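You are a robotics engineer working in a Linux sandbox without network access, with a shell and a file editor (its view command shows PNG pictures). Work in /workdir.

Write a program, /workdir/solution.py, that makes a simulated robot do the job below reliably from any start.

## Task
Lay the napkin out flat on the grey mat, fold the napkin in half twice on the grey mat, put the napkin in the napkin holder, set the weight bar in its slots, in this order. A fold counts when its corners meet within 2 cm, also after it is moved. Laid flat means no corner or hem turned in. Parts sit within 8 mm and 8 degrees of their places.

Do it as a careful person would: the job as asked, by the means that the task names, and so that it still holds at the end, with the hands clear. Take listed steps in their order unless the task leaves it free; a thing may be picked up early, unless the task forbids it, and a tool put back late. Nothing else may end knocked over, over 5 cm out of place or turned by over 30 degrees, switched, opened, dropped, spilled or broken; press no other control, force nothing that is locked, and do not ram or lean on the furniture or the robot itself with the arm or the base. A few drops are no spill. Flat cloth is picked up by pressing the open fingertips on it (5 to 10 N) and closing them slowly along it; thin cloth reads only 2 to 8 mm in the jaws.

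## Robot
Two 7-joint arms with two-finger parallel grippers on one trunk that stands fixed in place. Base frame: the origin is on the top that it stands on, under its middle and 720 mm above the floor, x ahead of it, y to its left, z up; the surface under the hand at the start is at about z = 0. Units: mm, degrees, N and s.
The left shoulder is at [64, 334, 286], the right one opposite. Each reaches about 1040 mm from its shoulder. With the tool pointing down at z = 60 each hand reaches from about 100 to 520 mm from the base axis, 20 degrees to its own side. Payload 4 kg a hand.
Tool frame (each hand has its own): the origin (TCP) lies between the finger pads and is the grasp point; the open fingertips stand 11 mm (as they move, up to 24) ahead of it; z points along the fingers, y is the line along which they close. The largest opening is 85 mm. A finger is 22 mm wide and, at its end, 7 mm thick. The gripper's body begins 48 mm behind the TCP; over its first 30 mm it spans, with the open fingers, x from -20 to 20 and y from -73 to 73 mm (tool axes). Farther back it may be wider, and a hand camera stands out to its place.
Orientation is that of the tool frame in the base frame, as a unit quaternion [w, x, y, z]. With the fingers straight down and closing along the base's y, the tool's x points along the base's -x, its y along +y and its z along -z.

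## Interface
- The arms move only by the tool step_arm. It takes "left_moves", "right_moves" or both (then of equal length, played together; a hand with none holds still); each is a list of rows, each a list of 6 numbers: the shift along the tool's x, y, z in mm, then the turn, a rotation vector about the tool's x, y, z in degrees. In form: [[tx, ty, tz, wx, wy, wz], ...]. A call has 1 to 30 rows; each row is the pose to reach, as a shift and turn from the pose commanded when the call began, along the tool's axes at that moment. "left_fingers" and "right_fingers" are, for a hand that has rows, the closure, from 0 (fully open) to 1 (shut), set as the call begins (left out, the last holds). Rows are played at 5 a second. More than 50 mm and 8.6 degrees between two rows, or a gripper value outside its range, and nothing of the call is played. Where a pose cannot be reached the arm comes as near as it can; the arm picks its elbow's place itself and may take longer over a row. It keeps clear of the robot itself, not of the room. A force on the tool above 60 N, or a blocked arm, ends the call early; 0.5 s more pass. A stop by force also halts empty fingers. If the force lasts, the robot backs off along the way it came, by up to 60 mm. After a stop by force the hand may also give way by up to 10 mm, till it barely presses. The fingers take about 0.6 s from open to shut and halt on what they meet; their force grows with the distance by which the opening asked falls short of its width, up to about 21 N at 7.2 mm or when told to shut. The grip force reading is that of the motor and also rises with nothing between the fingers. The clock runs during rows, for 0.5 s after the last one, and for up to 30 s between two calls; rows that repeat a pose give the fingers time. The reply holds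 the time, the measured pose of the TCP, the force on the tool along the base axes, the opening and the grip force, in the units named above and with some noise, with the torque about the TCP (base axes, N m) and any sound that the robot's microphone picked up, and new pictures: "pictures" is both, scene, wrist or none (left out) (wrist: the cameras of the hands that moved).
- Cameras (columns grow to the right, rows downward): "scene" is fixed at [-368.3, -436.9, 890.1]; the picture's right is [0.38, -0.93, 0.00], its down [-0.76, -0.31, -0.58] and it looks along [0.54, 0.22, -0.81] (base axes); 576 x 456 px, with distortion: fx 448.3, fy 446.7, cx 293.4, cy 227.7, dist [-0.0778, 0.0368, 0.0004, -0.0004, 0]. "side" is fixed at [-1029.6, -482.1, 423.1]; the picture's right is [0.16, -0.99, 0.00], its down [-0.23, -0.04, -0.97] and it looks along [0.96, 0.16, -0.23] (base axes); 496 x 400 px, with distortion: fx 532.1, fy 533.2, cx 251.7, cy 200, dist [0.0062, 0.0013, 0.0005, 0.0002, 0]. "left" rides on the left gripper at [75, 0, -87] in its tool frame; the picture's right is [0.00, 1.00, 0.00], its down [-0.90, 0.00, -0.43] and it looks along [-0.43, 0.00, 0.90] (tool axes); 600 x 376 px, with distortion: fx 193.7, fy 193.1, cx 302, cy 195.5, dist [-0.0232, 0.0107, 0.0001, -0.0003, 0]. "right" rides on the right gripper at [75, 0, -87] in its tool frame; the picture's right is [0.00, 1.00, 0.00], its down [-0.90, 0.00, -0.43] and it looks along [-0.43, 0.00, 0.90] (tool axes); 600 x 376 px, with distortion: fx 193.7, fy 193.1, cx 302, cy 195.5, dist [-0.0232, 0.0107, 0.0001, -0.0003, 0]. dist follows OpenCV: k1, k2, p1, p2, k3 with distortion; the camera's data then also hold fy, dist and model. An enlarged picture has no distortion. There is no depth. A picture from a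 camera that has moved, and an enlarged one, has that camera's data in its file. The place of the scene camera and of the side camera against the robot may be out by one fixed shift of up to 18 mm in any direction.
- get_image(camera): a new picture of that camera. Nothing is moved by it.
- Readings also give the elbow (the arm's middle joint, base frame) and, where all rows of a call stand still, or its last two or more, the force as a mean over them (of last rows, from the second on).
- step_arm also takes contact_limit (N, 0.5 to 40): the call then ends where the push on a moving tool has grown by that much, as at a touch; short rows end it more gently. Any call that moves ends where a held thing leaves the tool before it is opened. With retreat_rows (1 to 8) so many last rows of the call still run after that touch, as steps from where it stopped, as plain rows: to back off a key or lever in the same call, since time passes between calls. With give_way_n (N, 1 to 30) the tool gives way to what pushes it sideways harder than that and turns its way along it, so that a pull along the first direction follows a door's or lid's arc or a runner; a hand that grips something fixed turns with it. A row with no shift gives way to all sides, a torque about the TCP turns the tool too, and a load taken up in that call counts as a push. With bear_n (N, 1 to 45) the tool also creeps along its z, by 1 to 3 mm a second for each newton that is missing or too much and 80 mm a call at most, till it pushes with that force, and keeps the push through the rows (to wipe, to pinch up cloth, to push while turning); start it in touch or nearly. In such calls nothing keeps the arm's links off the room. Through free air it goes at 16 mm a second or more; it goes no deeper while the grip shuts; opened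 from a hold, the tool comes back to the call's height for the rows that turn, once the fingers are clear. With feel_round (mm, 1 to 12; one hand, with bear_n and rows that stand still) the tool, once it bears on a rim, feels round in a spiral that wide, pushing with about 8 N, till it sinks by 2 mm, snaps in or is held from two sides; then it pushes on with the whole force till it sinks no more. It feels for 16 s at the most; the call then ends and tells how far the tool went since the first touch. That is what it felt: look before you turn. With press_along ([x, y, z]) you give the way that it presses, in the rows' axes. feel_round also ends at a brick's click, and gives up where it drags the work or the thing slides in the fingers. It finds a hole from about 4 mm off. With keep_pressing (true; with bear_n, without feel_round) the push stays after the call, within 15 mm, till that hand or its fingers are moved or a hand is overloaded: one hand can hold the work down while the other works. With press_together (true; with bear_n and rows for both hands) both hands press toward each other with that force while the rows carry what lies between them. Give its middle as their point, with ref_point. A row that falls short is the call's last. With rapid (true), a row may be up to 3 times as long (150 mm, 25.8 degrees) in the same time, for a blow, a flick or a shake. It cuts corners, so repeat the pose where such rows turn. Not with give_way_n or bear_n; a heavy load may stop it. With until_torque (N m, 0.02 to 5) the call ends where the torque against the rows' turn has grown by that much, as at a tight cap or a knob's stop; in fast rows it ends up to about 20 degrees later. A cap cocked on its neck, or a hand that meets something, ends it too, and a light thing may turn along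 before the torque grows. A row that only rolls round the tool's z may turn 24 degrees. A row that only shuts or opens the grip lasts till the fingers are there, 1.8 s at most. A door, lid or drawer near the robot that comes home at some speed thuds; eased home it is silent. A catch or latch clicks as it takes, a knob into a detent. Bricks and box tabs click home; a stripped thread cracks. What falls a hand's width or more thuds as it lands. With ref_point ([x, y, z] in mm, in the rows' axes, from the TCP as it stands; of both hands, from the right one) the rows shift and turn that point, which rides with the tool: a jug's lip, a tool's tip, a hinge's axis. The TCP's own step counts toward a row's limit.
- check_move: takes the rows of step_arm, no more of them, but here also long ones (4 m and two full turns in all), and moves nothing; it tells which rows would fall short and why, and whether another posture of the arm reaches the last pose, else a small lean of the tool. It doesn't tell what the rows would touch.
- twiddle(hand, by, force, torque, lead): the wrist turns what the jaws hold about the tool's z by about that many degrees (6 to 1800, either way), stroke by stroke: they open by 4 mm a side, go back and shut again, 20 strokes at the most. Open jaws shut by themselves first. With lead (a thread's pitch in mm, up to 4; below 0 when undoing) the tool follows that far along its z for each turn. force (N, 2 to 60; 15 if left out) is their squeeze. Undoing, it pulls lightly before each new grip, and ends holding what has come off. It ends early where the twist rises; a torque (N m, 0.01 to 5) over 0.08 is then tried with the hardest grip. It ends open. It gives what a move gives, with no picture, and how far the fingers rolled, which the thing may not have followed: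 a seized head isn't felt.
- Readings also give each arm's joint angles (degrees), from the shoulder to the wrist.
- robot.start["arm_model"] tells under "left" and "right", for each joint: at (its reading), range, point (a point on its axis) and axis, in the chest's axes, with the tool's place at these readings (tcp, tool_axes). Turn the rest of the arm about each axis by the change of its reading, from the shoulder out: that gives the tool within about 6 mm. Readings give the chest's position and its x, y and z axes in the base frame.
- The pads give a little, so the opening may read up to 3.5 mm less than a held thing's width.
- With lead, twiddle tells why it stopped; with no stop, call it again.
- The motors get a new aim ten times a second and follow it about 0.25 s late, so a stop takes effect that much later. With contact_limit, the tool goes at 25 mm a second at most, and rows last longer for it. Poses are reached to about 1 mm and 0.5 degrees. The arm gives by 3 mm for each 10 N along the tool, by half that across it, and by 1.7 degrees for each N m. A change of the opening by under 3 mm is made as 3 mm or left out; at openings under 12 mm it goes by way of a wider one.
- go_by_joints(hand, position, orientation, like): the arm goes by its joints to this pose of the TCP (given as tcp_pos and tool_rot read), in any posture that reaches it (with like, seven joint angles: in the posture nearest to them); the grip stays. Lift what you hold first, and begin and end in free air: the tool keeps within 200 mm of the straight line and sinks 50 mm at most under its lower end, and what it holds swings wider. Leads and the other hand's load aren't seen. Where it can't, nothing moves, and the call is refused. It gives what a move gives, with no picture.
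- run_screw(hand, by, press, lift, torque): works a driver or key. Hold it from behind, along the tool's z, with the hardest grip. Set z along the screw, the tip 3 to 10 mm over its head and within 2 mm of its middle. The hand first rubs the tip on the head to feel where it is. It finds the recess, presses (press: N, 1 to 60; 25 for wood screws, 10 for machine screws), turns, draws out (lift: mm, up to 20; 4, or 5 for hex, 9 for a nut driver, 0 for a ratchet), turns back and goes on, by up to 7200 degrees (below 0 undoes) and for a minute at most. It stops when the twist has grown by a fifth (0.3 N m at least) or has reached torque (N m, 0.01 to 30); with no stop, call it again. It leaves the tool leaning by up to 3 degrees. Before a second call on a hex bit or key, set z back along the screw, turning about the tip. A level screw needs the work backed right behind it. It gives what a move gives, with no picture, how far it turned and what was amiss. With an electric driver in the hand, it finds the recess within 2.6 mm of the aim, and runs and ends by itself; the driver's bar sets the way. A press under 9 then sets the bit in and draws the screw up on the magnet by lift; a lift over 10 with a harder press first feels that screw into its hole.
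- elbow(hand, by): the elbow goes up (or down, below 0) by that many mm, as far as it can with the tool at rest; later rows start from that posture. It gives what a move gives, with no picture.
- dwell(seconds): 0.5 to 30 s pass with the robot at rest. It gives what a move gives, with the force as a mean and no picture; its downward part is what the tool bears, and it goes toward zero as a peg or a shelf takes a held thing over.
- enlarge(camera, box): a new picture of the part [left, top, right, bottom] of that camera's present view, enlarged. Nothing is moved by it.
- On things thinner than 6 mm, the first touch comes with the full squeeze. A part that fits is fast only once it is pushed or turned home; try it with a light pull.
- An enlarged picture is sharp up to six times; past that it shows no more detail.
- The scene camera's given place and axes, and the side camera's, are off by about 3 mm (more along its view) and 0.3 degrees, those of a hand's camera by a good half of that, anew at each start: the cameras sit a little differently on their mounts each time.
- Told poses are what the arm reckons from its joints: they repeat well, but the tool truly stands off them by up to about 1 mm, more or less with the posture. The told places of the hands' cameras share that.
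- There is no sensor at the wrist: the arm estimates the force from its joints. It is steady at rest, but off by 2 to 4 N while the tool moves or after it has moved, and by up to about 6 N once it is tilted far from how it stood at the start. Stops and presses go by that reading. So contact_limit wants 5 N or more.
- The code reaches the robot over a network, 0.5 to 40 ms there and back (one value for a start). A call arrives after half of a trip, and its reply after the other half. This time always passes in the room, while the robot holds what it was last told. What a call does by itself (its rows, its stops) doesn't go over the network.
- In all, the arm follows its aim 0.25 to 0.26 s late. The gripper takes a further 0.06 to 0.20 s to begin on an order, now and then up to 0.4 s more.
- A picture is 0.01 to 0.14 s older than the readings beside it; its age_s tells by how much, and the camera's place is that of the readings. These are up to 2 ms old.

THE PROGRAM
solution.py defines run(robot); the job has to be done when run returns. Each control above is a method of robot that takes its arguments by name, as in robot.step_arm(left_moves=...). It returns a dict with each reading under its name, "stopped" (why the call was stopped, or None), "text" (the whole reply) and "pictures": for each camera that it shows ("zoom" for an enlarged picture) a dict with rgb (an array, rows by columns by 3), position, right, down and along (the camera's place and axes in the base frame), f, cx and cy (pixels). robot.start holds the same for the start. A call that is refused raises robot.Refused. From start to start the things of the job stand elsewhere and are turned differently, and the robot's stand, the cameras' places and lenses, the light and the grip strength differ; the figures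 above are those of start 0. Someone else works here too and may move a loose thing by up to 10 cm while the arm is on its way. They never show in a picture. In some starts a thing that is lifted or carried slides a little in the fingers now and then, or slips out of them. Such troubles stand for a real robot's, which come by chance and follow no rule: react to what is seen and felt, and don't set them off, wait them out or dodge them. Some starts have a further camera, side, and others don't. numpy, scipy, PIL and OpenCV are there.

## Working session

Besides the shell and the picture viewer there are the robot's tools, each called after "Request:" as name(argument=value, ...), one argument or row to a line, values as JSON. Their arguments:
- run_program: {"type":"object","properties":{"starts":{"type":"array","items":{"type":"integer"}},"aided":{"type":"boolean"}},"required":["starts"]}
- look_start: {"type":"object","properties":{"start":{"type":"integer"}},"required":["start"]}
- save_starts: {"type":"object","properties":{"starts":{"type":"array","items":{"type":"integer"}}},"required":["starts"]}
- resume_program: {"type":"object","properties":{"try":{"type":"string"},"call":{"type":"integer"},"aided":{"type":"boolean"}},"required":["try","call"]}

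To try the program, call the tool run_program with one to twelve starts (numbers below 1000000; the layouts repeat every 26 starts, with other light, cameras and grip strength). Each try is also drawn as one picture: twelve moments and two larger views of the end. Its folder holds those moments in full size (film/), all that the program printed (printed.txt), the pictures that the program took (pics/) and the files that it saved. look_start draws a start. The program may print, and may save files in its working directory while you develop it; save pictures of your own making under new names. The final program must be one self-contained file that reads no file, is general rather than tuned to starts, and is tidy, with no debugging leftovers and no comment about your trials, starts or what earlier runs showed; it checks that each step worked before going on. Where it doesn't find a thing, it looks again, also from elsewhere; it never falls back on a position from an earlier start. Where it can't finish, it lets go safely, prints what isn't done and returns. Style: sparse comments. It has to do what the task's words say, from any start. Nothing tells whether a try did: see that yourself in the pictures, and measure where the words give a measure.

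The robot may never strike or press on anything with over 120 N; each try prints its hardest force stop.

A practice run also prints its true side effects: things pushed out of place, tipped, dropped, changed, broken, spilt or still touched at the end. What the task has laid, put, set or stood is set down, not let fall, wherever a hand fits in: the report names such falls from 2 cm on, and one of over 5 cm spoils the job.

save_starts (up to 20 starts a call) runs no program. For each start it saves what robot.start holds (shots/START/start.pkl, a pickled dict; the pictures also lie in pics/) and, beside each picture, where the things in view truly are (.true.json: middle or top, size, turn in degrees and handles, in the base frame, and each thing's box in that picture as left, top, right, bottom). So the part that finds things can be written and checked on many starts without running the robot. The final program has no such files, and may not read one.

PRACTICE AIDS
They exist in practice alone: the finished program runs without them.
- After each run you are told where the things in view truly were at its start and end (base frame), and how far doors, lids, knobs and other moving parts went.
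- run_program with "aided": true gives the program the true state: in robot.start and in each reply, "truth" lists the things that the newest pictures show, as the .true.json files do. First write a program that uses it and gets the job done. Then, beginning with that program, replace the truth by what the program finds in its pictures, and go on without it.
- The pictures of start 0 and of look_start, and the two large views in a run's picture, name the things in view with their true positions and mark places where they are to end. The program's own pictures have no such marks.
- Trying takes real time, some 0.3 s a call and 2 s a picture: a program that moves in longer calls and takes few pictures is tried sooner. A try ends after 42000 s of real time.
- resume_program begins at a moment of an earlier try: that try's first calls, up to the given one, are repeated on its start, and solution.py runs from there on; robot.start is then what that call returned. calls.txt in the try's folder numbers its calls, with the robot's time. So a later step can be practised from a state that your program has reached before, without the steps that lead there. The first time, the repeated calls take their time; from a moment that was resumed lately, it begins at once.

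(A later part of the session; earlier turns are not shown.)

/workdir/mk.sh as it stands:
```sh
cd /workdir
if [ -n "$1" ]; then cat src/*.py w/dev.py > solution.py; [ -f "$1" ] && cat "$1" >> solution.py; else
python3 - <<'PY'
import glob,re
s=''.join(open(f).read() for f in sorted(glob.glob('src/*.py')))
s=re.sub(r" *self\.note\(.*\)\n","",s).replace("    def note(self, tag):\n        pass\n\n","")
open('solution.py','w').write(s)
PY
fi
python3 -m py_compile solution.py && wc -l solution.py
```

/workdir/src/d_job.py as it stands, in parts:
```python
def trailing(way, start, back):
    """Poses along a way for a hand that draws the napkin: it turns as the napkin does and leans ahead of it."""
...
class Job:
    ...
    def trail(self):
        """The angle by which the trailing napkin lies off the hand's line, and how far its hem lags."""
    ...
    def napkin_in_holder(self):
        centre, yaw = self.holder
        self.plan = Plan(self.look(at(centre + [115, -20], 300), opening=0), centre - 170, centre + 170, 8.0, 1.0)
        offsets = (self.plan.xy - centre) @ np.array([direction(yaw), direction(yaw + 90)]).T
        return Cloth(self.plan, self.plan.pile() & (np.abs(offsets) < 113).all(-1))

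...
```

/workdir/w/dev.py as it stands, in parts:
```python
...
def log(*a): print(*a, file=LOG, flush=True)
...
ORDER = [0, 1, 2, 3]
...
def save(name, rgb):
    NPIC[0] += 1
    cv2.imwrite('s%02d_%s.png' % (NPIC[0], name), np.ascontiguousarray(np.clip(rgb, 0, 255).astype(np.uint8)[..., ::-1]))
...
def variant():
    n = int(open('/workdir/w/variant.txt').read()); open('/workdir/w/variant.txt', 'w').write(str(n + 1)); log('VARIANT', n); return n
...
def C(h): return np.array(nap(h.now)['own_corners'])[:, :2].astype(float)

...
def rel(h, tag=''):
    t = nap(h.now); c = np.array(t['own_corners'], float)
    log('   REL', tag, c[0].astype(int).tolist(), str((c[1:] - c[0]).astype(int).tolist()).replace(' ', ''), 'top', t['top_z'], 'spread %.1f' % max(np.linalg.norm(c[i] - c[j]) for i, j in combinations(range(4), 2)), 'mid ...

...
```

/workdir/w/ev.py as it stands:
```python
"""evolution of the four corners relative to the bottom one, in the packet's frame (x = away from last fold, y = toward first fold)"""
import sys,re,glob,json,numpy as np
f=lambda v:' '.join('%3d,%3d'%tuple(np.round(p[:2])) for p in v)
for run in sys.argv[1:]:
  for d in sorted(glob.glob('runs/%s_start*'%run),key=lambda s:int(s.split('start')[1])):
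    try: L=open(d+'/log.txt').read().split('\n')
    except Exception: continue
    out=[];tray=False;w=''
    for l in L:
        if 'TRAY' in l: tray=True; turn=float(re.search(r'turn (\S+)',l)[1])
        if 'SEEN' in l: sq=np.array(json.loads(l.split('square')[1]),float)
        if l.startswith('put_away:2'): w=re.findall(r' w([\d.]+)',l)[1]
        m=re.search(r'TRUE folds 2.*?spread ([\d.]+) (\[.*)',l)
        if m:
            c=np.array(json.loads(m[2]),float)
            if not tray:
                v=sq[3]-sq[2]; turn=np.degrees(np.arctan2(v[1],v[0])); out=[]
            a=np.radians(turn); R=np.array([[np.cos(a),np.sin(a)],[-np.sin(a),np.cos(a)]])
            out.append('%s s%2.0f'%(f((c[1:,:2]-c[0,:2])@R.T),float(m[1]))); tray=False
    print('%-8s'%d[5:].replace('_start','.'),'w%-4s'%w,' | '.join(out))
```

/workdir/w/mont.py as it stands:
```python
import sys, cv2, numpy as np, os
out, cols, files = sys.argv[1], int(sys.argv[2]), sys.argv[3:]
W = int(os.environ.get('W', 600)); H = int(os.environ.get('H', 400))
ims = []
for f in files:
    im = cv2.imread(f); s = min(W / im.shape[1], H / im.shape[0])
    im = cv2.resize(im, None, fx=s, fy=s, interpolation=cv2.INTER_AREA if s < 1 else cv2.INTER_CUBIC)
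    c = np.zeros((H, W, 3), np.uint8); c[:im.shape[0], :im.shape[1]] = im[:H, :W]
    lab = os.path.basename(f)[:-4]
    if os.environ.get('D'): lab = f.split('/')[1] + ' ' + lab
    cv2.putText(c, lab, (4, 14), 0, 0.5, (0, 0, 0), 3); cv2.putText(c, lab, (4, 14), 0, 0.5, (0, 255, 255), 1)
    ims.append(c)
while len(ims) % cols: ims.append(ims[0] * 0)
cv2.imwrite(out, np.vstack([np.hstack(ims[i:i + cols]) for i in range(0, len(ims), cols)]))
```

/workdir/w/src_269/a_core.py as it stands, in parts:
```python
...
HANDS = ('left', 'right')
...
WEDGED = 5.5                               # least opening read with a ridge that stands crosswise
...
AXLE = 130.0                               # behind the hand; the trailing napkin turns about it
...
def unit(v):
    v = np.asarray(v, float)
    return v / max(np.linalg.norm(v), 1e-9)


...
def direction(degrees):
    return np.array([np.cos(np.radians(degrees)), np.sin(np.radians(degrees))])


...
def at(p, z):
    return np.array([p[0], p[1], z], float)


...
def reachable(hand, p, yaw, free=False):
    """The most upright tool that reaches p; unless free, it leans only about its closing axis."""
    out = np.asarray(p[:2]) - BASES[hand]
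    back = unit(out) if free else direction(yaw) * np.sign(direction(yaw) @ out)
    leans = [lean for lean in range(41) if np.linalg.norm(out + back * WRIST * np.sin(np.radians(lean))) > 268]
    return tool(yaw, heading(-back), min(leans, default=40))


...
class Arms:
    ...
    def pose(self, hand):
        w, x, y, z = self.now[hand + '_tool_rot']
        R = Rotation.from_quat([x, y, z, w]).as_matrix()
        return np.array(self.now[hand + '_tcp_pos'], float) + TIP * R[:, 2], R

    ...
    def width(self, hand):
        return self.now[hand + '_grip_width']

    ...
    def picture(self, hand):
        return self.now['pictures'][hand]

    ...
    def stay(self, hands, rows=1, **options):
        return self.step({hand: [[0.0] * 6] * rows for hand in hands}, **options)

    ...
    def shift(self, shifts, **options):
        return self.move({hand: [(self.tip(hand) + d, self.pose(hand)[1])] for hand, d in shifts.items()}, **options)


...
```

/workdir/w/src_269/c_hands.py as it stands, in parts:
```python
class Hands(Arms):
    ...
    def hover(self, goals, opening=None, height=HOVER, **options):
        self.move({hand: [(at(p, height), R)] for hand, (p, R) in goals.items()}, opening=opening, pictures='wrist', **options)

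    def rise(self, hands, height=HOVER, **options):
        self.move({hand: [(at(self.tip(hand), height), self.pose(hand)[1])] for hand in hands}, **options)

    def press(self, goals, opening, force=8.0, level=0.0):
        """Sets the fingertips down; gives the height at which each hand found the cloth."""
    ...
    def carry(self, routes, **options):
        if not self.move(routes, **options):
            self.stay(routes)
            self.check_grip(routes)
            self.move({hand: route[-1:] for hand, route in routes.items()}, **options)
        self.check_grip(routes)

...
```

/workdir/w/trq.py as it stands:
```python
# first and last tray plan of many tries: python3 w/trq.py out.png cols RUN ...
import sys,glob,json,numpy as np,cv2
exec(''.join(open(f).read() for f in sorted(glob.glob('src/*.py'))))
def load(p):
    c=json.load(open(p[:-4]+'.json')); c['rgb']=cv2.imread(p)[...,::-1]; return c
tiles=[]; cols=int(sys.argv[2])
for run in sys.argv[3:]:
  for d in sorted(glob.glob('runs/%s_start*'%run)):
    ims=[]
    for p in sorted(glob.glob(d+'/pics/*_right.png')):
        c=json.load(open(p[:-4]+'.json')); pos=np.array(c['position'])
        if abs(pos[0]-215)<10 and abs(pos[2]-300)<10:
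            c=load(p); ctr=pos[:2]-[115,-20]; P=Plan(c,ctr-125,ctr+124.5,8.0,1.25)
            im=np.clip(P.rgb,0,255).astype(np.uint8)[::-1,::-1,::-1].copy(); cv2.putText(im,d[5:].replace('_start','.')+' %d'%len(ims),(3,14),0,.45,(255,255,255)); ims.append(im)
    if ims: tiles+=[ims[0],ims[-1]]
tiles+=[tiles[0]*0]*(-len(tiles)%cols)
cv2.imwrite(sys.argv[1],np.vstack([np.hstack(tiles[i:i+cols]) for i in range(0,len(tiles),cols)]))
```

```bash
cd /workdir && python3 w/ev.py 279 280 281; grep -h "  U" runs/281*/log.txt
```

```text
279.311  w     -20,  0   3, -1   4, -4 s24 |  -6, -3  12, -3  11, -4 s18 |   2,  1  11, -3  10, -4 s11
280.309  w     -22,  3  -5,  4   0, -1 s23 | -15,  4  -4,  4   0,  0 s17 | -12,  6  -5,  4   0, -1 s15
281.306  w     -19, -2  -4,  5  -3,-12 s21 | -18, -2  -3,  5  -3,-12 s20 | -17, -1  -3,  4  -2,-12 s21 | -16, -2  -2,  4  -2,-12 s19 | -15, -1  -1,  4  -2,-12 s19 | -13, -2   0,  3  -2,-12 s17 | -13, -2   0,  3  -2,-12 s17 | -13, -1   1,  3  -2,-12 s18
  U f3 r est-guess [5, 5] err [-1, -4] stripe 35.0
  U f3 r est-guess [-4, 6] err [-1, -3] stripe 35.0
  U f3 r est-guess [-3, 7] err [-1, -3] stripe 35.0
  U f3 r est-guess [-2, 6] err [-1, -3] stripe 35.0
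  U f3 r est-guess [-1, 7] err [-1, -3] stripe 35.0
  U f3 r est-guess [-1, 5] err [-1, -4] stripe 35.0
  U f3 r est-guess [-1, 6] err [-1, -3] stripe 35.0
  U f3 r est-guess [0, 7] err [-1, -3] stripe 35.0
```

```bash
cd /workdir && cat > w/e42.py <<'E'

NOTES = ()
def run(robot):
    job = Job(robot); h = job.hands; job.folds = 2
    h.stay(HANDS, pictures='wrist')
    c0 = C(h); top = np.argmin(c0[:, 0]); low = top ^ 1; ORDER[:] = [low, top, 3 - top, 3 - low]
    rel(h)
    for back, side in ((28, 12), (12, 12), (20, 25)):
        p = C(h)[1] + [-back, side]; g = {'right': (p, reachable('right', p, 90))}
        h.hover(g, 0); h.press(g, 0, 7, 8.0); h.rise(['right']); rel(h, str((back, side)))
E
sh mk.sh w/e42.py
```

```text
1546 solution.py
```

Request:
resume_program(
  try="269_start306",
  call=144,
  aided=true,
)

```text
start 306: the program ran to its end; ended at 290 s after 14 calls; force stops 0; side effects: none; picture: runs/282_start306/film.png
truly, at the start (base frame, mm): napkin middle [206.0, -129.0, 11.0], its own corners [[112.0, 58.0, 1.0], [46.0, -214.0, 1.0], [200.0, -282.0, 4.0], [368.0, 8.0, 4.0]], 58% lying open; grey mat top [182.0, -180.0, 0.0], turned -90.0 degrees; napkin holder top [100.0, -580.0, 4.0], turned -90.0 degrees; weight bar middle [277.0, -476.0, 17.0], turned -90.0 degrees; napkin holder middle [100.0, -580.0, 21.0], turned -90.0 degrees
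truly, at the end (base frame, mm): napkin middle [92.0, -581.0, 8.0], its own corners [[187.0, -667.0, 6.0], [168.0, -669.0, 13.0], [183.0, -662.0, 14.0], [184.0, -679.0, 5.0]], 26% lying open; grey mat top [182.0, -180.0, 0.0], turned -90.0 degrees; napkin holder top [100.0, -580.0, 4.0], turned -90.0 degrees; weight bar middle [598.0, -570.0, 17.0], turned 90.0 degrees; napkin holder middle [100.0, -580.0, 21.0], turned -90.0 degrees; fittings case leaflet middle [404.0, -480.0, -172.0], turned -90.0 degrees
```

Request:
resume_program(
  try="269_start309",
  call=143,
  aided=true,
)

```text
start 309: the program ran to its end; ended at 295 s after 13 calls; force stops 0; side effects: none; picture: runs/283_start309/film.png
truly, at the start (base frame, mm): napkin middle [185.0, -159.0, 10.0], its own corners [[74.0, 9.0, 1.0], [41.0, -262.0, 1.0], [164.0, -279.0, 13.0], [278.0, -26.0, 2.0]], 54% lying open; grey mat top [182.0, -180.0, 0.0], turned -90.0 degrees; napkin holder top [100.0, -580.0, 4.0], turned -90.0 degrees; weight bar middle [272.0, -549.0, 17.0], turned -89.0 degrees
truly, at the end (base frame, mm): napkin middle [95.0, -580.0, 8.0], its own corners [[192.0, -669.0, 5.0], [170.0, -669.0, 11.0], [188.0, -665.0, 13.0], [192.0, -670.0, 6.0]], 26% lying open; grey mat top [182.0, -180.0, 0.0], turned -90.0 degrees; napkin holder top [100.0, -580.0, 4.0], turned -90.0 degrees; weight bar middle [597.0, -572.0, 17.0], turned 90.0 degrees; napkin holder middle [100.0, -580.0, 21.0], turned -90.0 degrees; fittings case leaflet middle [404.0, -480.0, -172.0], turned -90.0 degrees
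```

```bash
cd /workdir && grep -h REL runs/28[23]_*/log.txt
```

```text
   REL  [187, -667, 7] [[-19,-2,7],[-4,5,7],[-3,-12,-2]] top 28.0 spread 20.9 mid [92.0, -581.0, 8.0]
   REL (28, 12) [187, -667, 7] [[-19,-2,7],[-4,5,7],[-3,-12,-2]] top 28.0 spread 20.9 mid [92.0, -581.0, 8.0]
   REL (12, 12) [187, -667, 6] [[-19,-2,7],[-4,5,8],[-3,-12,-1]] top 28.0 spread 20.5 mid [92.0, -581.0, 8.0]
   REL (20, 25) [187, -667, 6] [[-19,-2,7],[-4,5,8],[-3,-12,-1]] top 28.0 spread 20.5 mid [92.0, -581.0, 8.0]
   REL  [192, -669, 5] [[-22,2,7],[-5,4,8],[0,-1,1]] top 33.0 spread 23.2 mid [95.0, -580.0, 8.0]
   REL (28, 12) [192, -669, 5] [[-22,1,6],[-4,4,8],[0,-1,1]] top 33.0 spread 22.8 mid [95.0, -580.0, 8.0]
   REL (12, 12) [192, -669, 5] [[-22,0,6],[-4,4,8],[0,-1,1]] top 33.0 spread 22.8 mid [95.0, -580.0, 8.0]
   REL (20, 25) [192, -669, 5] [[-22,0,6],[-4,4,8],[0,-1,1]] top 33.0 spread 22.8 mid [95.0, -580.0, 8.0]
```

```bash
cd /workdir; sh mk.sh && cp solution.py w/final_284.py && awk 'length>130' solution.py | wc -l
```

```text
1294 solution.py
0
```

Request:
run_program(
  starts=[312,313,314,315,316,317,318,319,320,321,322,323],
)

```text
start 312: the program ran to its end; ended at 397 s after 204 calls; force stops 0; side effects: none; picture: runs/284_start312/film.png
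truly, at the start (base frame, mm): napkin middle [184.0, -89.0, 10.0], its own corners [[99.0, 96.0, 8.0], [20.0, -163.0, 1.0], [156.0, -241.0, 4.0], [326.0, 29.0, 2.0]], 57% lying open; grey mat top [182.0, -180.0, 0.0], turned -90.0 degrees; napkin holder top [100.0, -580.0, 4.0], turned -90.0 degrees; weight bar middle [299.0, -519.0, 17.0], turned -112.0 degrees; napkin holder middle [100.0, -580.0, 21.0], turned -90.0 degrees
truly, at the end (base frame, mm): napkin middle [99.0, -579.0, 8.0], its own corners [[191.0, -668.0, 5.0], [184.0, -665.0, 11.0], [189.0, -668.0, 11.0], [191.0, -673.0, 5.0]], 25% lying open; grey mat top [182.0, -180.0, 0.0], turned -90.0 degrees; napkin holder top [100.0, -580.0, 4.0], turned -90.0 degrees; weight bar middle [99.0, -582.0, 35.0], turned -90.0 degrees; napkin holder middle [100.0, -580.0, 21.0], turned -90.0 degrees

start 313: the program ran to its end; ended at 407 s after 212 calls; force stops 0; side effects: none; picture: runs/284_start313/film.png
truly, at the start (base frame, mm): napkin middle [239.0, -159.0, 11.0], its own corners [[129.0, 10.0, 8.0], [87.0, -256.0, 1.0], [210.0, -273.0, 13.0], [341.0, -21.0, 1.0]], 53% lying open; grey mat top [182.0, -180.0, 0.0], turned -90.0 degrees; napkin holder top [100.0, -580.0, 4.0], turned -90.0 degrees; weight bar middle [267.0, -630.0, 17.0], turned 90.0 degrees; napkin holder middle [100.0, -580.0, 21.0], turned -90.0 degrees
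truly, at the end (base frame, mm): napkin middle [98.0, -577.0, 8.0], its own corners [[191.0, -664.0, 5.0], [181.0, -663.0, 12.0], [188.0, -666.0, 11.0], [191.0, -670.0, 5.0]], 27% lying open; grey mat top [182.0, -180.0, 0.0], turned -90.0 degrees; napkin holder top [100.0, -580.0, 4.0], turned -90.0 degrees; weight bar middle [100.0, -581.0, 35.0], turned 90.0 degrees; napkin holder middle [100.0, -580.0, 21.0], turned -90.0 degrees

start 314: the program ran to its end; ended at 409 s after 207 calls; force stops 0; side effects: none; picture: runs/284_start314/film.png
truly, at the start (base frame, mm): napkin middle [209.0, -63.0, 10.0], its own corners [[65.0, 79.0, 1.0], [72.0, -196.0, 1.0], [211.0, -198.0, 12.0], [352.0, 112.0, 24.0]], 56% lying open; grey mat top [182.0, -180.0, 0.0], turned -90.0 degrees; napkin holder top [100.0, -580.0, 4.0], turned -90.0 degrees; weight bar middle [273.0, -563.0, 17.0], turned -83.0 degrees
truly, at the end (base frame, mm): napkin middle [99.0, -578.0, 8.0], its own corners [[186.0, -671.0, 5.0], [180.0, -668.0, 10.0], [187.0, -671.0, 9.0], [188.0, -673.0, 6.0]], 25% lying open; grey mat top [182.0, -180.0, 0.0], turned -90.0 degrees; napkin holder top [100.0, -580.0, 4.0], turned -90.0 degrees; weight bar middle [100.0, -582.0, 35.0], turned -90.0 degrees; napkin holder middle [100.0, -580.0, 21.0], turned -90.0 degrees

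start 315: the program ran to its end; ended at 374 s after 193 calls; force stops 0; side effects: none; picture: runs/284_start315/film.png
truly, at the start (base frame, mm): napkin middle [221.0, -142.0, 11.0], its own corners [[81.0, -4.0, 1.0], [103.0, -277.0, 1.0], [221.0, -274.0, 2.0], [278.0, 8.0, 2.0]], 53% lying open; grey mat top [182.0, -180.0, 0.0], turned -90.0 degrees; napkin holder top [100.0, -580.0, 4.0], turned -90.0 degrees; weight bar middle [293.0, -529.0, 17.0], turned -82.0 degrees
truly, at the end (base frame, mm): napkin middle [100.0, -575.0, 9.0], its own corners [[194.0, -660.0, 5.0], [191.0, -659.0, 8.0], [191.0, -662.0, 7.0], [195.0, -664.0, 6.0]], 25% lying open; grey mat top [182.0, -180.0, 0.0], turned -90.0 degrees; napkin holder top [100.0, -580.0, 4.0], turned -90.0 degrees; weight bar middle [101.0, -580.0, 35.0], turned -90.0 degrees; napkin holder middle [100.0, -580.0, 21.0], turned -90.0 degrees

start 316: the program ran to its end; ended at 405 s after 205 calls; force stops 0; side effects: none; picture: runs/284_start316/film.png
truly, at the start (base frame, mm): napkin middle [215.0, -120.0, 10.0], its own corners [[74.0, 35.0, 1.0], [73.0, -244.0, 1.0], [212.0, -250.0, 13.0], [299.0, 17.0, 2.0]], 57% lying open; grey mat top [182.0, -180.0, 0.0], turned -90.0 degrees; napkin holder top [100.0, -580.0, 4.0], turned -90.0 degrees; weight bar middle [283.0, -641.0, 17.0], turned 79.0 degrees; napkin holder middle [100.0, -580.0, 21.0], turned -90.0 degrees
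truly, at the end (base frame, mm): napkin middle [100.0, -573.0, 9.0], its own corners [[191.0, -660.0, 5.0], [188.0, -657.0, 10.0], [191.0, -661.0, 9.0], [194.0, -662.0, 6.0]], 25% lying open; grey mat top [182.0, -180.0, 0.0], turned -90.0 degrees; napkin holder top [100.0, -580.0, 4.0], turned -90.0 degrees; weight bar middle [100.0, -581.0, 35.0], turned 90.0 degrees; napkin holder middle [100.0, -580.0, 21.0], turned -90.0 degrees

start 317: the program ran to its end; ended at 405 s after 216 calls; force stops 0; side effects: none; picture: runs/284_start317/film.png
truly, at the start (base frame, mm): napkin middle [235.0, -65.0, 12.0], its own corners [[85.0, 71.0, 14.0], [97.0, -201.0, 1.0], [256.0, -192.0, 2.0], [367.0, 108.0, 3.0]], 56% lying open; grey mat top [182.0, -130.0, 0.0], turned -90.0 degrees; napkin holder top [100.0, -530.0, 4.0], turned -90.0 degrees; weight bar middle [296.0, -474.0, 17.0], turned -77.0 degrees
truly, at the end (base frame, mm): napkin middle [99.0, -524.0, 8.0], its own corners [[198.0, -606.0, 5.0], [190.0, -599.0, 11.0], [192.0, -607.0, 11.0], [198.0, -610.0, 5.0]], 26% lying open; grey mat top [182.0, -130.0, 0.0], turned -90.0 degrees; napkin holder top [100.0, -530.0, 4.0], turned -90.0 degrees; weight bar middle [100.0, -528.0, 35.0], turned -90.0 degrees; napkin holder middle [100.0, -530.0, 21.0], turned -90.0 degrees

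start 318: the program ran to its end; ended at 492 s after 278 calls; force stops 0; side effects: none; picture: runs/284_start318/film.png
truly, at the start (base frame, mm): napkin middle [223.0, -140.0, 10.0], its own corners [[77.0, 4.0, 1.0], [87.0, -268.0, 1.0], [228.0, -286.0, 1.0], [293.0, 24.0, 1.0]], 55% lying open; grey mat top [182.0, -180.0, 0.0], turned -90.0 degrees; napkin holder top [100.0, -580.0, 4.0], turned -90.0 degrees; weight bar middle [298.0, -495.0, 17.0], turned -94.0 degrees; napkin holder middle [100.0, -580.0, 21.0], turned -90.0 degrees
truly, at the end (base frame, mm): napkin middle [94.0, -583.0, 8.0], its own corners [[185.0, -675.0, 5.0], [178.0, -667.0, 11.0], [185.0, -670.0, 12.0], [184.0, -675.0, 5.0]], 26% lying open; grey mat top [182.0, -180.0, 0.0], turned -90.0 degrees; napkin holder top [100.0, -580.0, 4.0], turned -90.0 degrees; weight bar middle [101.0, -581.0, 35.0], turned -90.0 degrees; napkin holder middle [100.0, -580.0, 21.0], turned -90.0 degrees

start 319: the program ran to its end; ended at 352 s after 173 calls; force stops 0; side effects: none; picture: runs/284_start319/film.png
truly, at the start (base frame, mm): napkin middle [267.0, -108.0, 11.0], its own corners [[80.0, -24.0, 1.0], [197.0, -272.0, 1.0], [341.0, -230.0, 4.0], [317.0, 104.0, 4.0]], 58% lying open; grey mat top [182.0, -180.0, 0.0], turned -90.0 degrees; napkin holder top [100.0, -580.0, 4.0], turned -90.0 degrees; weight bar middle [271.0, -450.0, 17.0], turned -79.0 degrees; napkin holder middle [100.0, -580.0, 21.0], turned -90.0 degrees
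truly, at the end (base frame, mm): napkin middle [98.0, -581.0, 7.0], its own corners [[186.0, -670.0, 5.0], [177.0, -674.0, 9.0], [185.0, -676.0, 9.0], [188.0, -677.0, 5.0]], 26% lying open; grey mat top [182.0, -180.0, 0.0], turned -90.0 degrees; napkin holder top [100.0, -580.0, 4.0], turned -90.0 degrees; weight bar middle [99.0, -581.0, 35.0], turned -90.0 degrees; napkin holder middle [100.0, -580.0, 21.0], turned -90.0 degrees

start 320: the program ran to its end; ended at 326 s after 165 calls; force stops 0; side effects: none; picture: runs/284_start320/film.png
truly, at the start (base frame, mm): napkin middle [208.0, -118.0, 11.0], its own corners [[108.0, 52.0, 1.0], [57.0, -217.0, 1.0], [187.0, -249.0, 6.0], [298.0, 14.0, 1.0]], 52% lying open; grey mat top [182.0, -180.0, 0.0], turned -90.0 degrees; napkin holder top [100.0, -580.0, 4.0], turned -90.0 degrees; weight bar middle [275.0, -477.0, 17.0], turned -91.0 degrees; napkin holder middle [100.0, -580.0, 21.0], turned -90.0 degrees
truly, at the end (base frame, mm): napkin middle [94.0, -583.0, 7.0], its own corners [[180.0, -669.0, 5.0], [167.0, -685.0, 6.0], [177.0, -685.0, 6.0], [179.0, -676.0, 5.0]], 27% lying open; grey mat top [182.0, -180.0, 0.0], turned -90.0 degrees; napkin holder top [100.0, -580.0, 4.0], turned -90.0 degrees; weight bar middle [101.0, -581.0, 35.0], turned -90.0 degrees; napkin holder middle [100.0, -580.0, 21.0], turned -90.0 degrees

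start 321: the program ran to its end; ended at 358 s after 178 calls; force stops 0; side effects: none; picture: runs/284_start321/film.png
truly, at the start (base frame, mm): napkin middle [263.0, -126.0, 12.0], its own corners [[169.0, 49.0, 1.0], [106.0, -214.0, 1.0], [229.0, -245.0, 19.0], [394.0, 11.0, 32.0]], 51% lying open; grey mat top [182.0, -180.0, 0.0], turned -90.0 degrees; napkin holder top [100.0, -580.0, 4.0], turned -90.0 degrees; weight bar middle [274.0, -534.0, 17.0], turned -89.0 degrees
truly, at the end (base frame, mm): napkin middle [99.0, -572.0, 8.0], its own corners [[190.0, -662.0, 5.0], [184.0, -659.0, 10.0], [190.0, -661.0, 9.0], [190.0, -664.0, 6.0]], 26% lying open; grey mat top [182.0, -180.0, 0.0], turned -90.0 degrees; napkin holder top [100.0, -580.0, 4.0], turned -90.0 degrees; weight bar middle [100.0, -579.0, 35.0], turned -90.0 degrees; napkin holder middle [100.0, -580.0, 21.0], turned -90.0 degrees

start 322: the program ran to its end; ended at 402 s after 205 calls; force stops 0; side effects: none; picture: runs/284_start322/film.png
truly, at the start (base frame, mm): napkin middle [213.0, -107.0, 10.0], its own corners [[58.0, 20.0, 1.0], [100.0, -248.0, 1.0], [217.0, -226.0, 25.0], [264.0, 46.0, 2.0]], 54% lying open; grey mat top [182.0, -180.0, 0.0], turned -90.0 degrees; napkin holder top [100.0, -580.0, 4.0], turned -90.0 degrees; weight bar middle [275.0, -670.0, 17.0], turned 80.0 degrees; napkin holder middle [100.0, -580.0, 21.0], turned -90.0 degrees
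truly, at the end (base frame, mm): napkin middle [93.0, -581.0, 8.0], its own corners [[179.0, -673.0, 5.0], [176.0, -669.0, 10.0], [182.0, -674.0, 9.0], [183.0, -679.0, 5.0]], 26% lying open; grey mat top [182.0, -180.0, 0.0], turned -90.0 degrees; napkin holder top [100.0, -580.0, 4.0], turned -90.0 degrees; weight bar middle [100.0, -580.0, 35.0], turned -90.0 degrees; napkin holder middle [100.0, -580.0, 21.0], turned -90.0 degrees

start 323: the program ran to its end; ended at 402 s after 208 calls; force stops 0; side effects: none; picture: runs/284_start323/film.png
truly, at the start (base frame, mm): napkin middle [199.0, -152.0, 10.0], its own corners [[139.0, 38.0, 1.0], [30.0, -213.0, 1.0], [144.0, -271.0, 18.0], [402.0, -52.0, 21.0]], 54% lying open; grey mat top [182.0, -180.0, 0.0], turned -90.0 degrees; napkin holder top [100.0, -580.0, 4.0], turned -90.0 degrees; weight bar middle [298.0, -572.0, 17.0], turned -77.0 degrees
truly, at the end (base frame, mm): napkin middle [99.0, -578.0, 9.0], its own corners [[190.0, -662.0, 5.0], [191.0, -658.0, 12.0], [199.0, -655.0, 11.0], [195.0, -667.0, 5.0]], 25% lying open; grey mat top [182.0, -180.0, 0.0], turned -90.0 degrees; napkin holder top [100.0, -580.0, 4.0], turned -90.0 degrees; weight bar middle [100.0, -583.0, 35.0], turned -90.0 degrees; napkin holder middle [100.0, -580.0, 21.0], turned -90.0 degrees
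```

```bash
cd /workdir; python3 w/trq.py w/m0.png 8 284
```

```text
(no output)
```

View /workdir/w/m0.png

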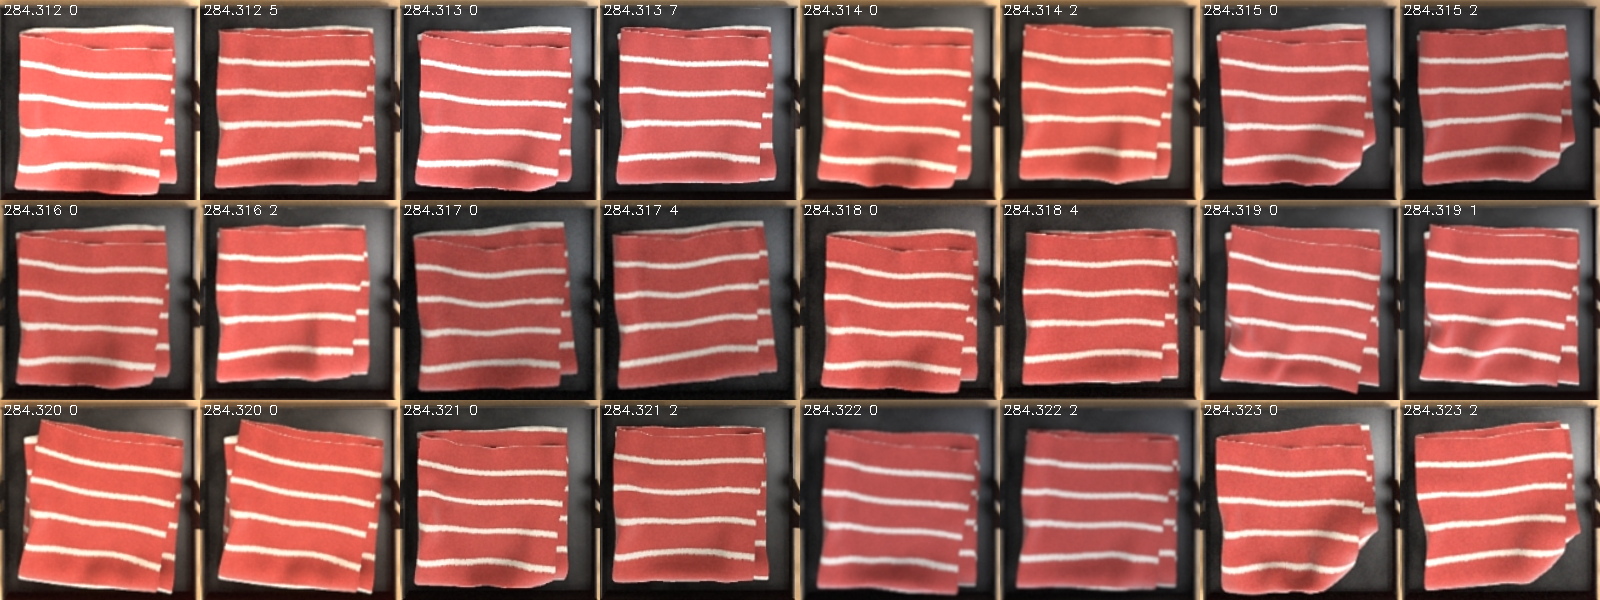

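```bash
cd /workdir && for d in 284_start315 284_start323 284_start320 262_start298; do n=$(grep enlarge runs/$d/calls.txt | tail -1 | cut -d' ' -f1); sed -n "$n,$((n+24))p" runs/$d/calls.txt | awk '{printf "%s:%.1f ",$1,$2-p; p=$2}'; echo; done
cat > w/e43.py <<'E'

NOTES = ()
VARS = eval(open('/workdir/w/vars.txt').read())
def run(robot):
    self = Job(robot); hands = self.hands; hands.shut['right'] = True; self.folds = 2
    self.holder = centre, yaw = np.array([100., -581]), 0.
    places, pics = VARS[variant() % len(VARS)]
    def stations(goal, course, *places):
        return [at(goal + x * direction(course) + y * direction(course + 90), z) for x, y, z in places]
    drift, lag = self.trail(); log('drift', drift, lag, hands.width('right'))
    ahead, aside = (8.5, 6.3) if hands.width('right') > WEDGED else (2, 1.7)
    goal = centre + (ahead - lag / 2) * direction(yaw) + aside * direction(yaw + 90)
    swing = [(375 - AXLE * direction(angle)[0], -AXLE * direction(angle)[1], 32) for angle in (90, 67, 45, 22, 0)]
    tip, R = hands.pose('right')
    poses = list(trailing(stations(goal, yaw - drift, *swing, *places), tip[:2], -unit(R[:2, 1])))
    if pics:
        save('st', hands.picture('right')['rgb'][:300, 80:480])
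        hands.carry({'right': poses[:4]}, pace=30)
        for p in poses[4:]:
            hands.carry({'right': [p]}, pace=30, pictures='wrist'); save('st', hands.picture('right')['rgb'][:300, 80:480])
    else: hands.carry({'right': poses}, pace=30)
    hands.stay(['right'], 1, opening=38)
    hands.rise(['right'], 110); hands.shift({'right': (60, -100, 40)})
    self.napkin_in_holder()
E
echo 0 > w/variant.txt; echo "[(((215,0,80),(175,0,83),(135,0,85),(115,0,65),(95,0,45),(50,0,36),(0,0,27)),1)]" > w/vars.txt; sh mk.sh w/e43.py
```

```text
121:224.8 122:3.0 123:1.8 124:3.5 125:2.8 126:1.6 127:0.9 128:0.9 129:0.9 130:1.6 131:5.3 132:5.7 133:1.2 134:0.9 135:1.3 136:3.6 137:3.2 138:1.1 139:0.9 140:1.4 141:0.9 142:3.1 143:3.2 144:1.2 145:0.9 
129:242.7 130:2.9 131:1.9 132:3.6 133:3.7 134:2.3 135:0.9 136:0.9 137:1.1 138:1.6 139:0.9 140:0.9 141:0.9 142:1.1 143:1.1 144:5.4 145:5.7 146:1.1 147:1.2 148:1.8 149:3.6 150:3.9 151:1.2 152:0.9 153:0.9 
120:221.3 121:3.0 122:1.8 123:3.3 124:3.0 125:1.7 126:0.9 127:0.9 128:1.3 129:5.1 130:5.5 131:1.1 132:0.9 133:1.9 134:4.3 135:1.3 136:5.4 137:3.7 138:1.6 139:4.2 140:1.1 141:3.7 142:1.4 143:1.7 144:1.1 
118:226.4 119:2.9 120:1.9 121:3.3 122:3.1 123:1.5 124:0.9 125:0.9 126:1.4 127:1.3 128:1.1 129:0.9 130:1.3 131:1.2 132:1.1 133:4.9 134:6.0 135:1.1 136:1.2 137:1.2 138:3.6 139:3.2 140:1.1 141:0.9 142:1.0 
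1560 solution.py
```

Request:
resume_program(
  try="284_start323",
  call=144,
  aided=true,
)

```text
start 323: the program ran to its end; ended at 290 s after 13 calls; force stops 0; side effects: none; picture: runs/285_start323/film.png
truly, at the start (base frame, mm): napkin middle [199.0, -152.0, 10.0], its own corners [[139.0, 38.0, 1.0], [30.0, -213.0, 1.0], [144.0, -271.0, 18.0], [402.0, -52.0, 21.0]], 54% lying open; grey mat top [182.0, -180.0, 0.0], turned -90.0 degrees; napkin holder top [100.0, -580.0, 4.0], turned -90.0 degrees; weight bar middle [298.0, -572.0, 17.0], turned -77.0 degrees
truly, at the end (base frame, mm): napkin middle [98.0, -577.0, 11.0], its own corners [[192.0, -662.0, 5.0], [172.0, -660.0, 10.0], [199.0, -655.0, 12.0], [196.0, -668.0, 5.0]], 26% lying open; grey mat top [182.0, -180.0, 0.0], turned -90.0 degrees; napkin holder top [100.0, -580.0, 4.0], turned -90.0 degrees; weight bar middle [599.0, -570.0, 17.0], turned 90.0 degrees; napkin holder middle [100.0, -580.0, 21.0], turned -90.0 degrees
```

Request:
resume_program(
  try="284_start315",
  call=131,
  aided=true,
)

```text
start 315: the program ran to its end; ended at 265 s after 13 calls; force stops 0; side effects: none; picture: runs/286_start315/film.png
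truly, at the start (base frame, mm): napkin middle [221.0, -142.0, 11.0], its own corners [[81.0, -4.0, 1.0], [103.0, -277.0, 1.0], [221.0, -274.0, 2.0], [278.0, 8.0, 2.0]], 53% lying open; grey mat top [182.0, -180.0, 0.0], turned -90.0 degrees; napkin holder top [100.0, -580.0, 4.0], turned -90.0 degrees; weight bar middle [293.0, -529.0, 17.0], turned -82.0 degrees
truly, at the end (base frame, mm): napkin middle [98.0, -577.0, 9.0], its own corners [[196.0, -662.0, 5.0], [174.0, -666.0, 9.0], [191.0, -664.0, 9.0], [197.0, -664.0, 5.0]], 25% lying open; grey mat top [182.0, -180.0, 0.0], turned -90.0 degrees; napkin holder top [100.0, -580.0, 4.0], turned -90.0 degrees; weight bar middle [596.0, -570.0, 17.0], turned 90.0 degrees; napkin holder middle [100.0, -580.0, 21.0], turned -90.0 degrees
```

```bash
cd /workdir && grep -h drift runs/28[56]_*/log.txt; D=1 W=320 H=240 python3 w/mont.py w/m0.png 5 runs/285_*/s*.png runs/286_*/s*.png
```

```text
drift 1.8101796653387923 178.88070358561185 11.2
drift 3.359606569558312 157.1835382408526 2.4
```

View /workdir/w/m0.png

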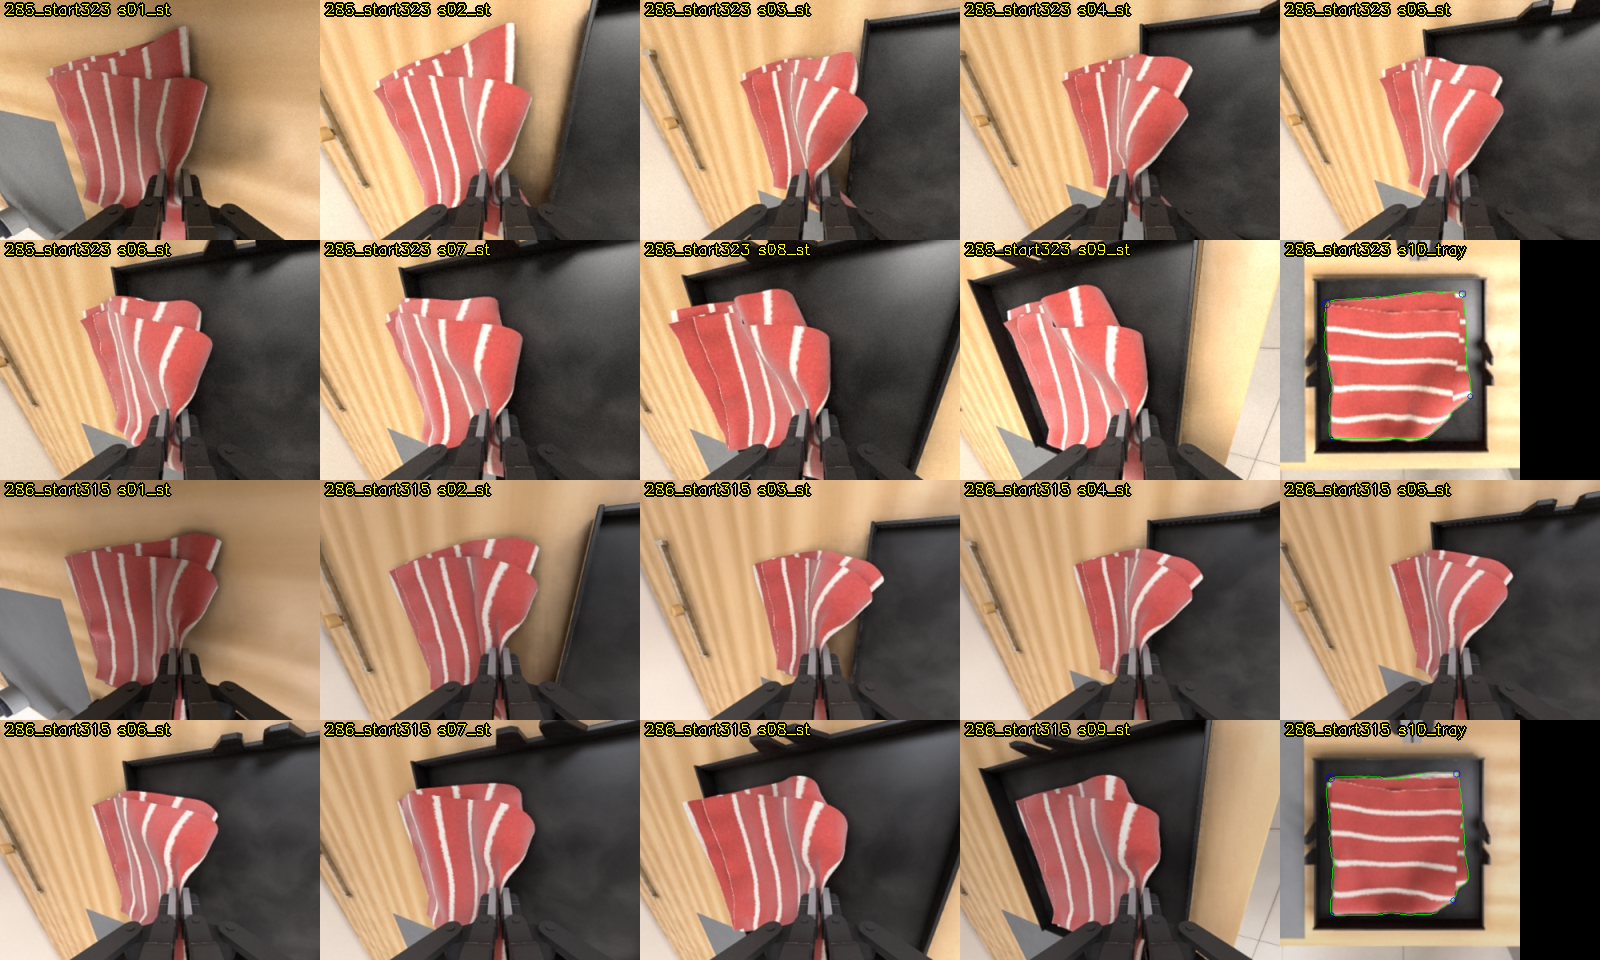

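```bash
cd /workdir && cat mk.sh && wc -l src/*.py && cat w/e43.py && cat w/vars.txt; cat w/variant.txt
```

```text
cd /workdir
if [ -n "$1" ]; then cat src/*.py w/dev.py > solution.py; [ -f "$1" ] && cat "$1" >> solution.py; else
python3 - <<'PY'
import glob,re
s=''.join(open(f).read() for f in sorted(glob.glob('src/*.py')))
s=re.sub(r" *self\.note\(.*\)\n","",s).replace("    def note(self, tag):\n        pass\n\n","")
open('solution.py','w').write(s)
PY
fi
python3 -m py_compile solution.py && wc -l solution.py
  205 src/a_core.py
  325 src/b_see.py
  110 src/c_hands.py
  663 src/d_job.py
 1303 total

NOTES = ()
VARS = eval(open('/workdir/w/vars.txt').read())
def run(robot):
    self = Job(robot); hands = self.hands; hands.shut['right'] = True; self.folds = 2
    self.holder = centre, yaw = np.array([100., -581]), 0.
    places, pics = VARS[variant() % len(VARS)]
    def stations(goal, course, *places):
        return [at(goal + x * direction(course) + y * direction(course + 90), z) for x, y, z in places]
    drift, lag = self.trail(); log('drift', drift, lag, hands.width('right'))
    ahead, aside = (8.5, 6.3) if hands.width('right') > WEDGED else (2, 1.7)
    goal = centre + (ahead - lag / 2) * direction(yaw) + aside * direction(yaw + 90)
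    swing = [(375 - AXLE * direction(angle)[0], -AXLE * direction(angle)[1], 32) for angle in (90, 67, 45, 22, 0)]
    tip, R = hands.pose('right')
    poses = list(trailing(stations(goal, yaw - drift, *swing, *places), tip[:2], -unit(R[:2, 1])))
    if pics:
        save('st', hands.picture('right')['rgb'][:300, 80:480])
        hands.carry({'right': poses[:4]}, pace=30)
        for p in poses[4:]:
            hands.carry({'right': [p]}, pace=30, pictures='wrist'); save('st', hands.picture('right')['rgb'][:300, 80:480])
    else: hands.carry({'right': poses}, pace=30)
    hands.stay(['right'], 1, opening=38)
    hands.rise(['right'], 110); hands.shift({'right': (60, -100, 40)})
    self.napkin_in_holder()
[(((215,0,80),(175,0,83),(135,0,85),(115,0,65),(95,0,45),(50,0,36),(0,0,27)),1)]
2
```

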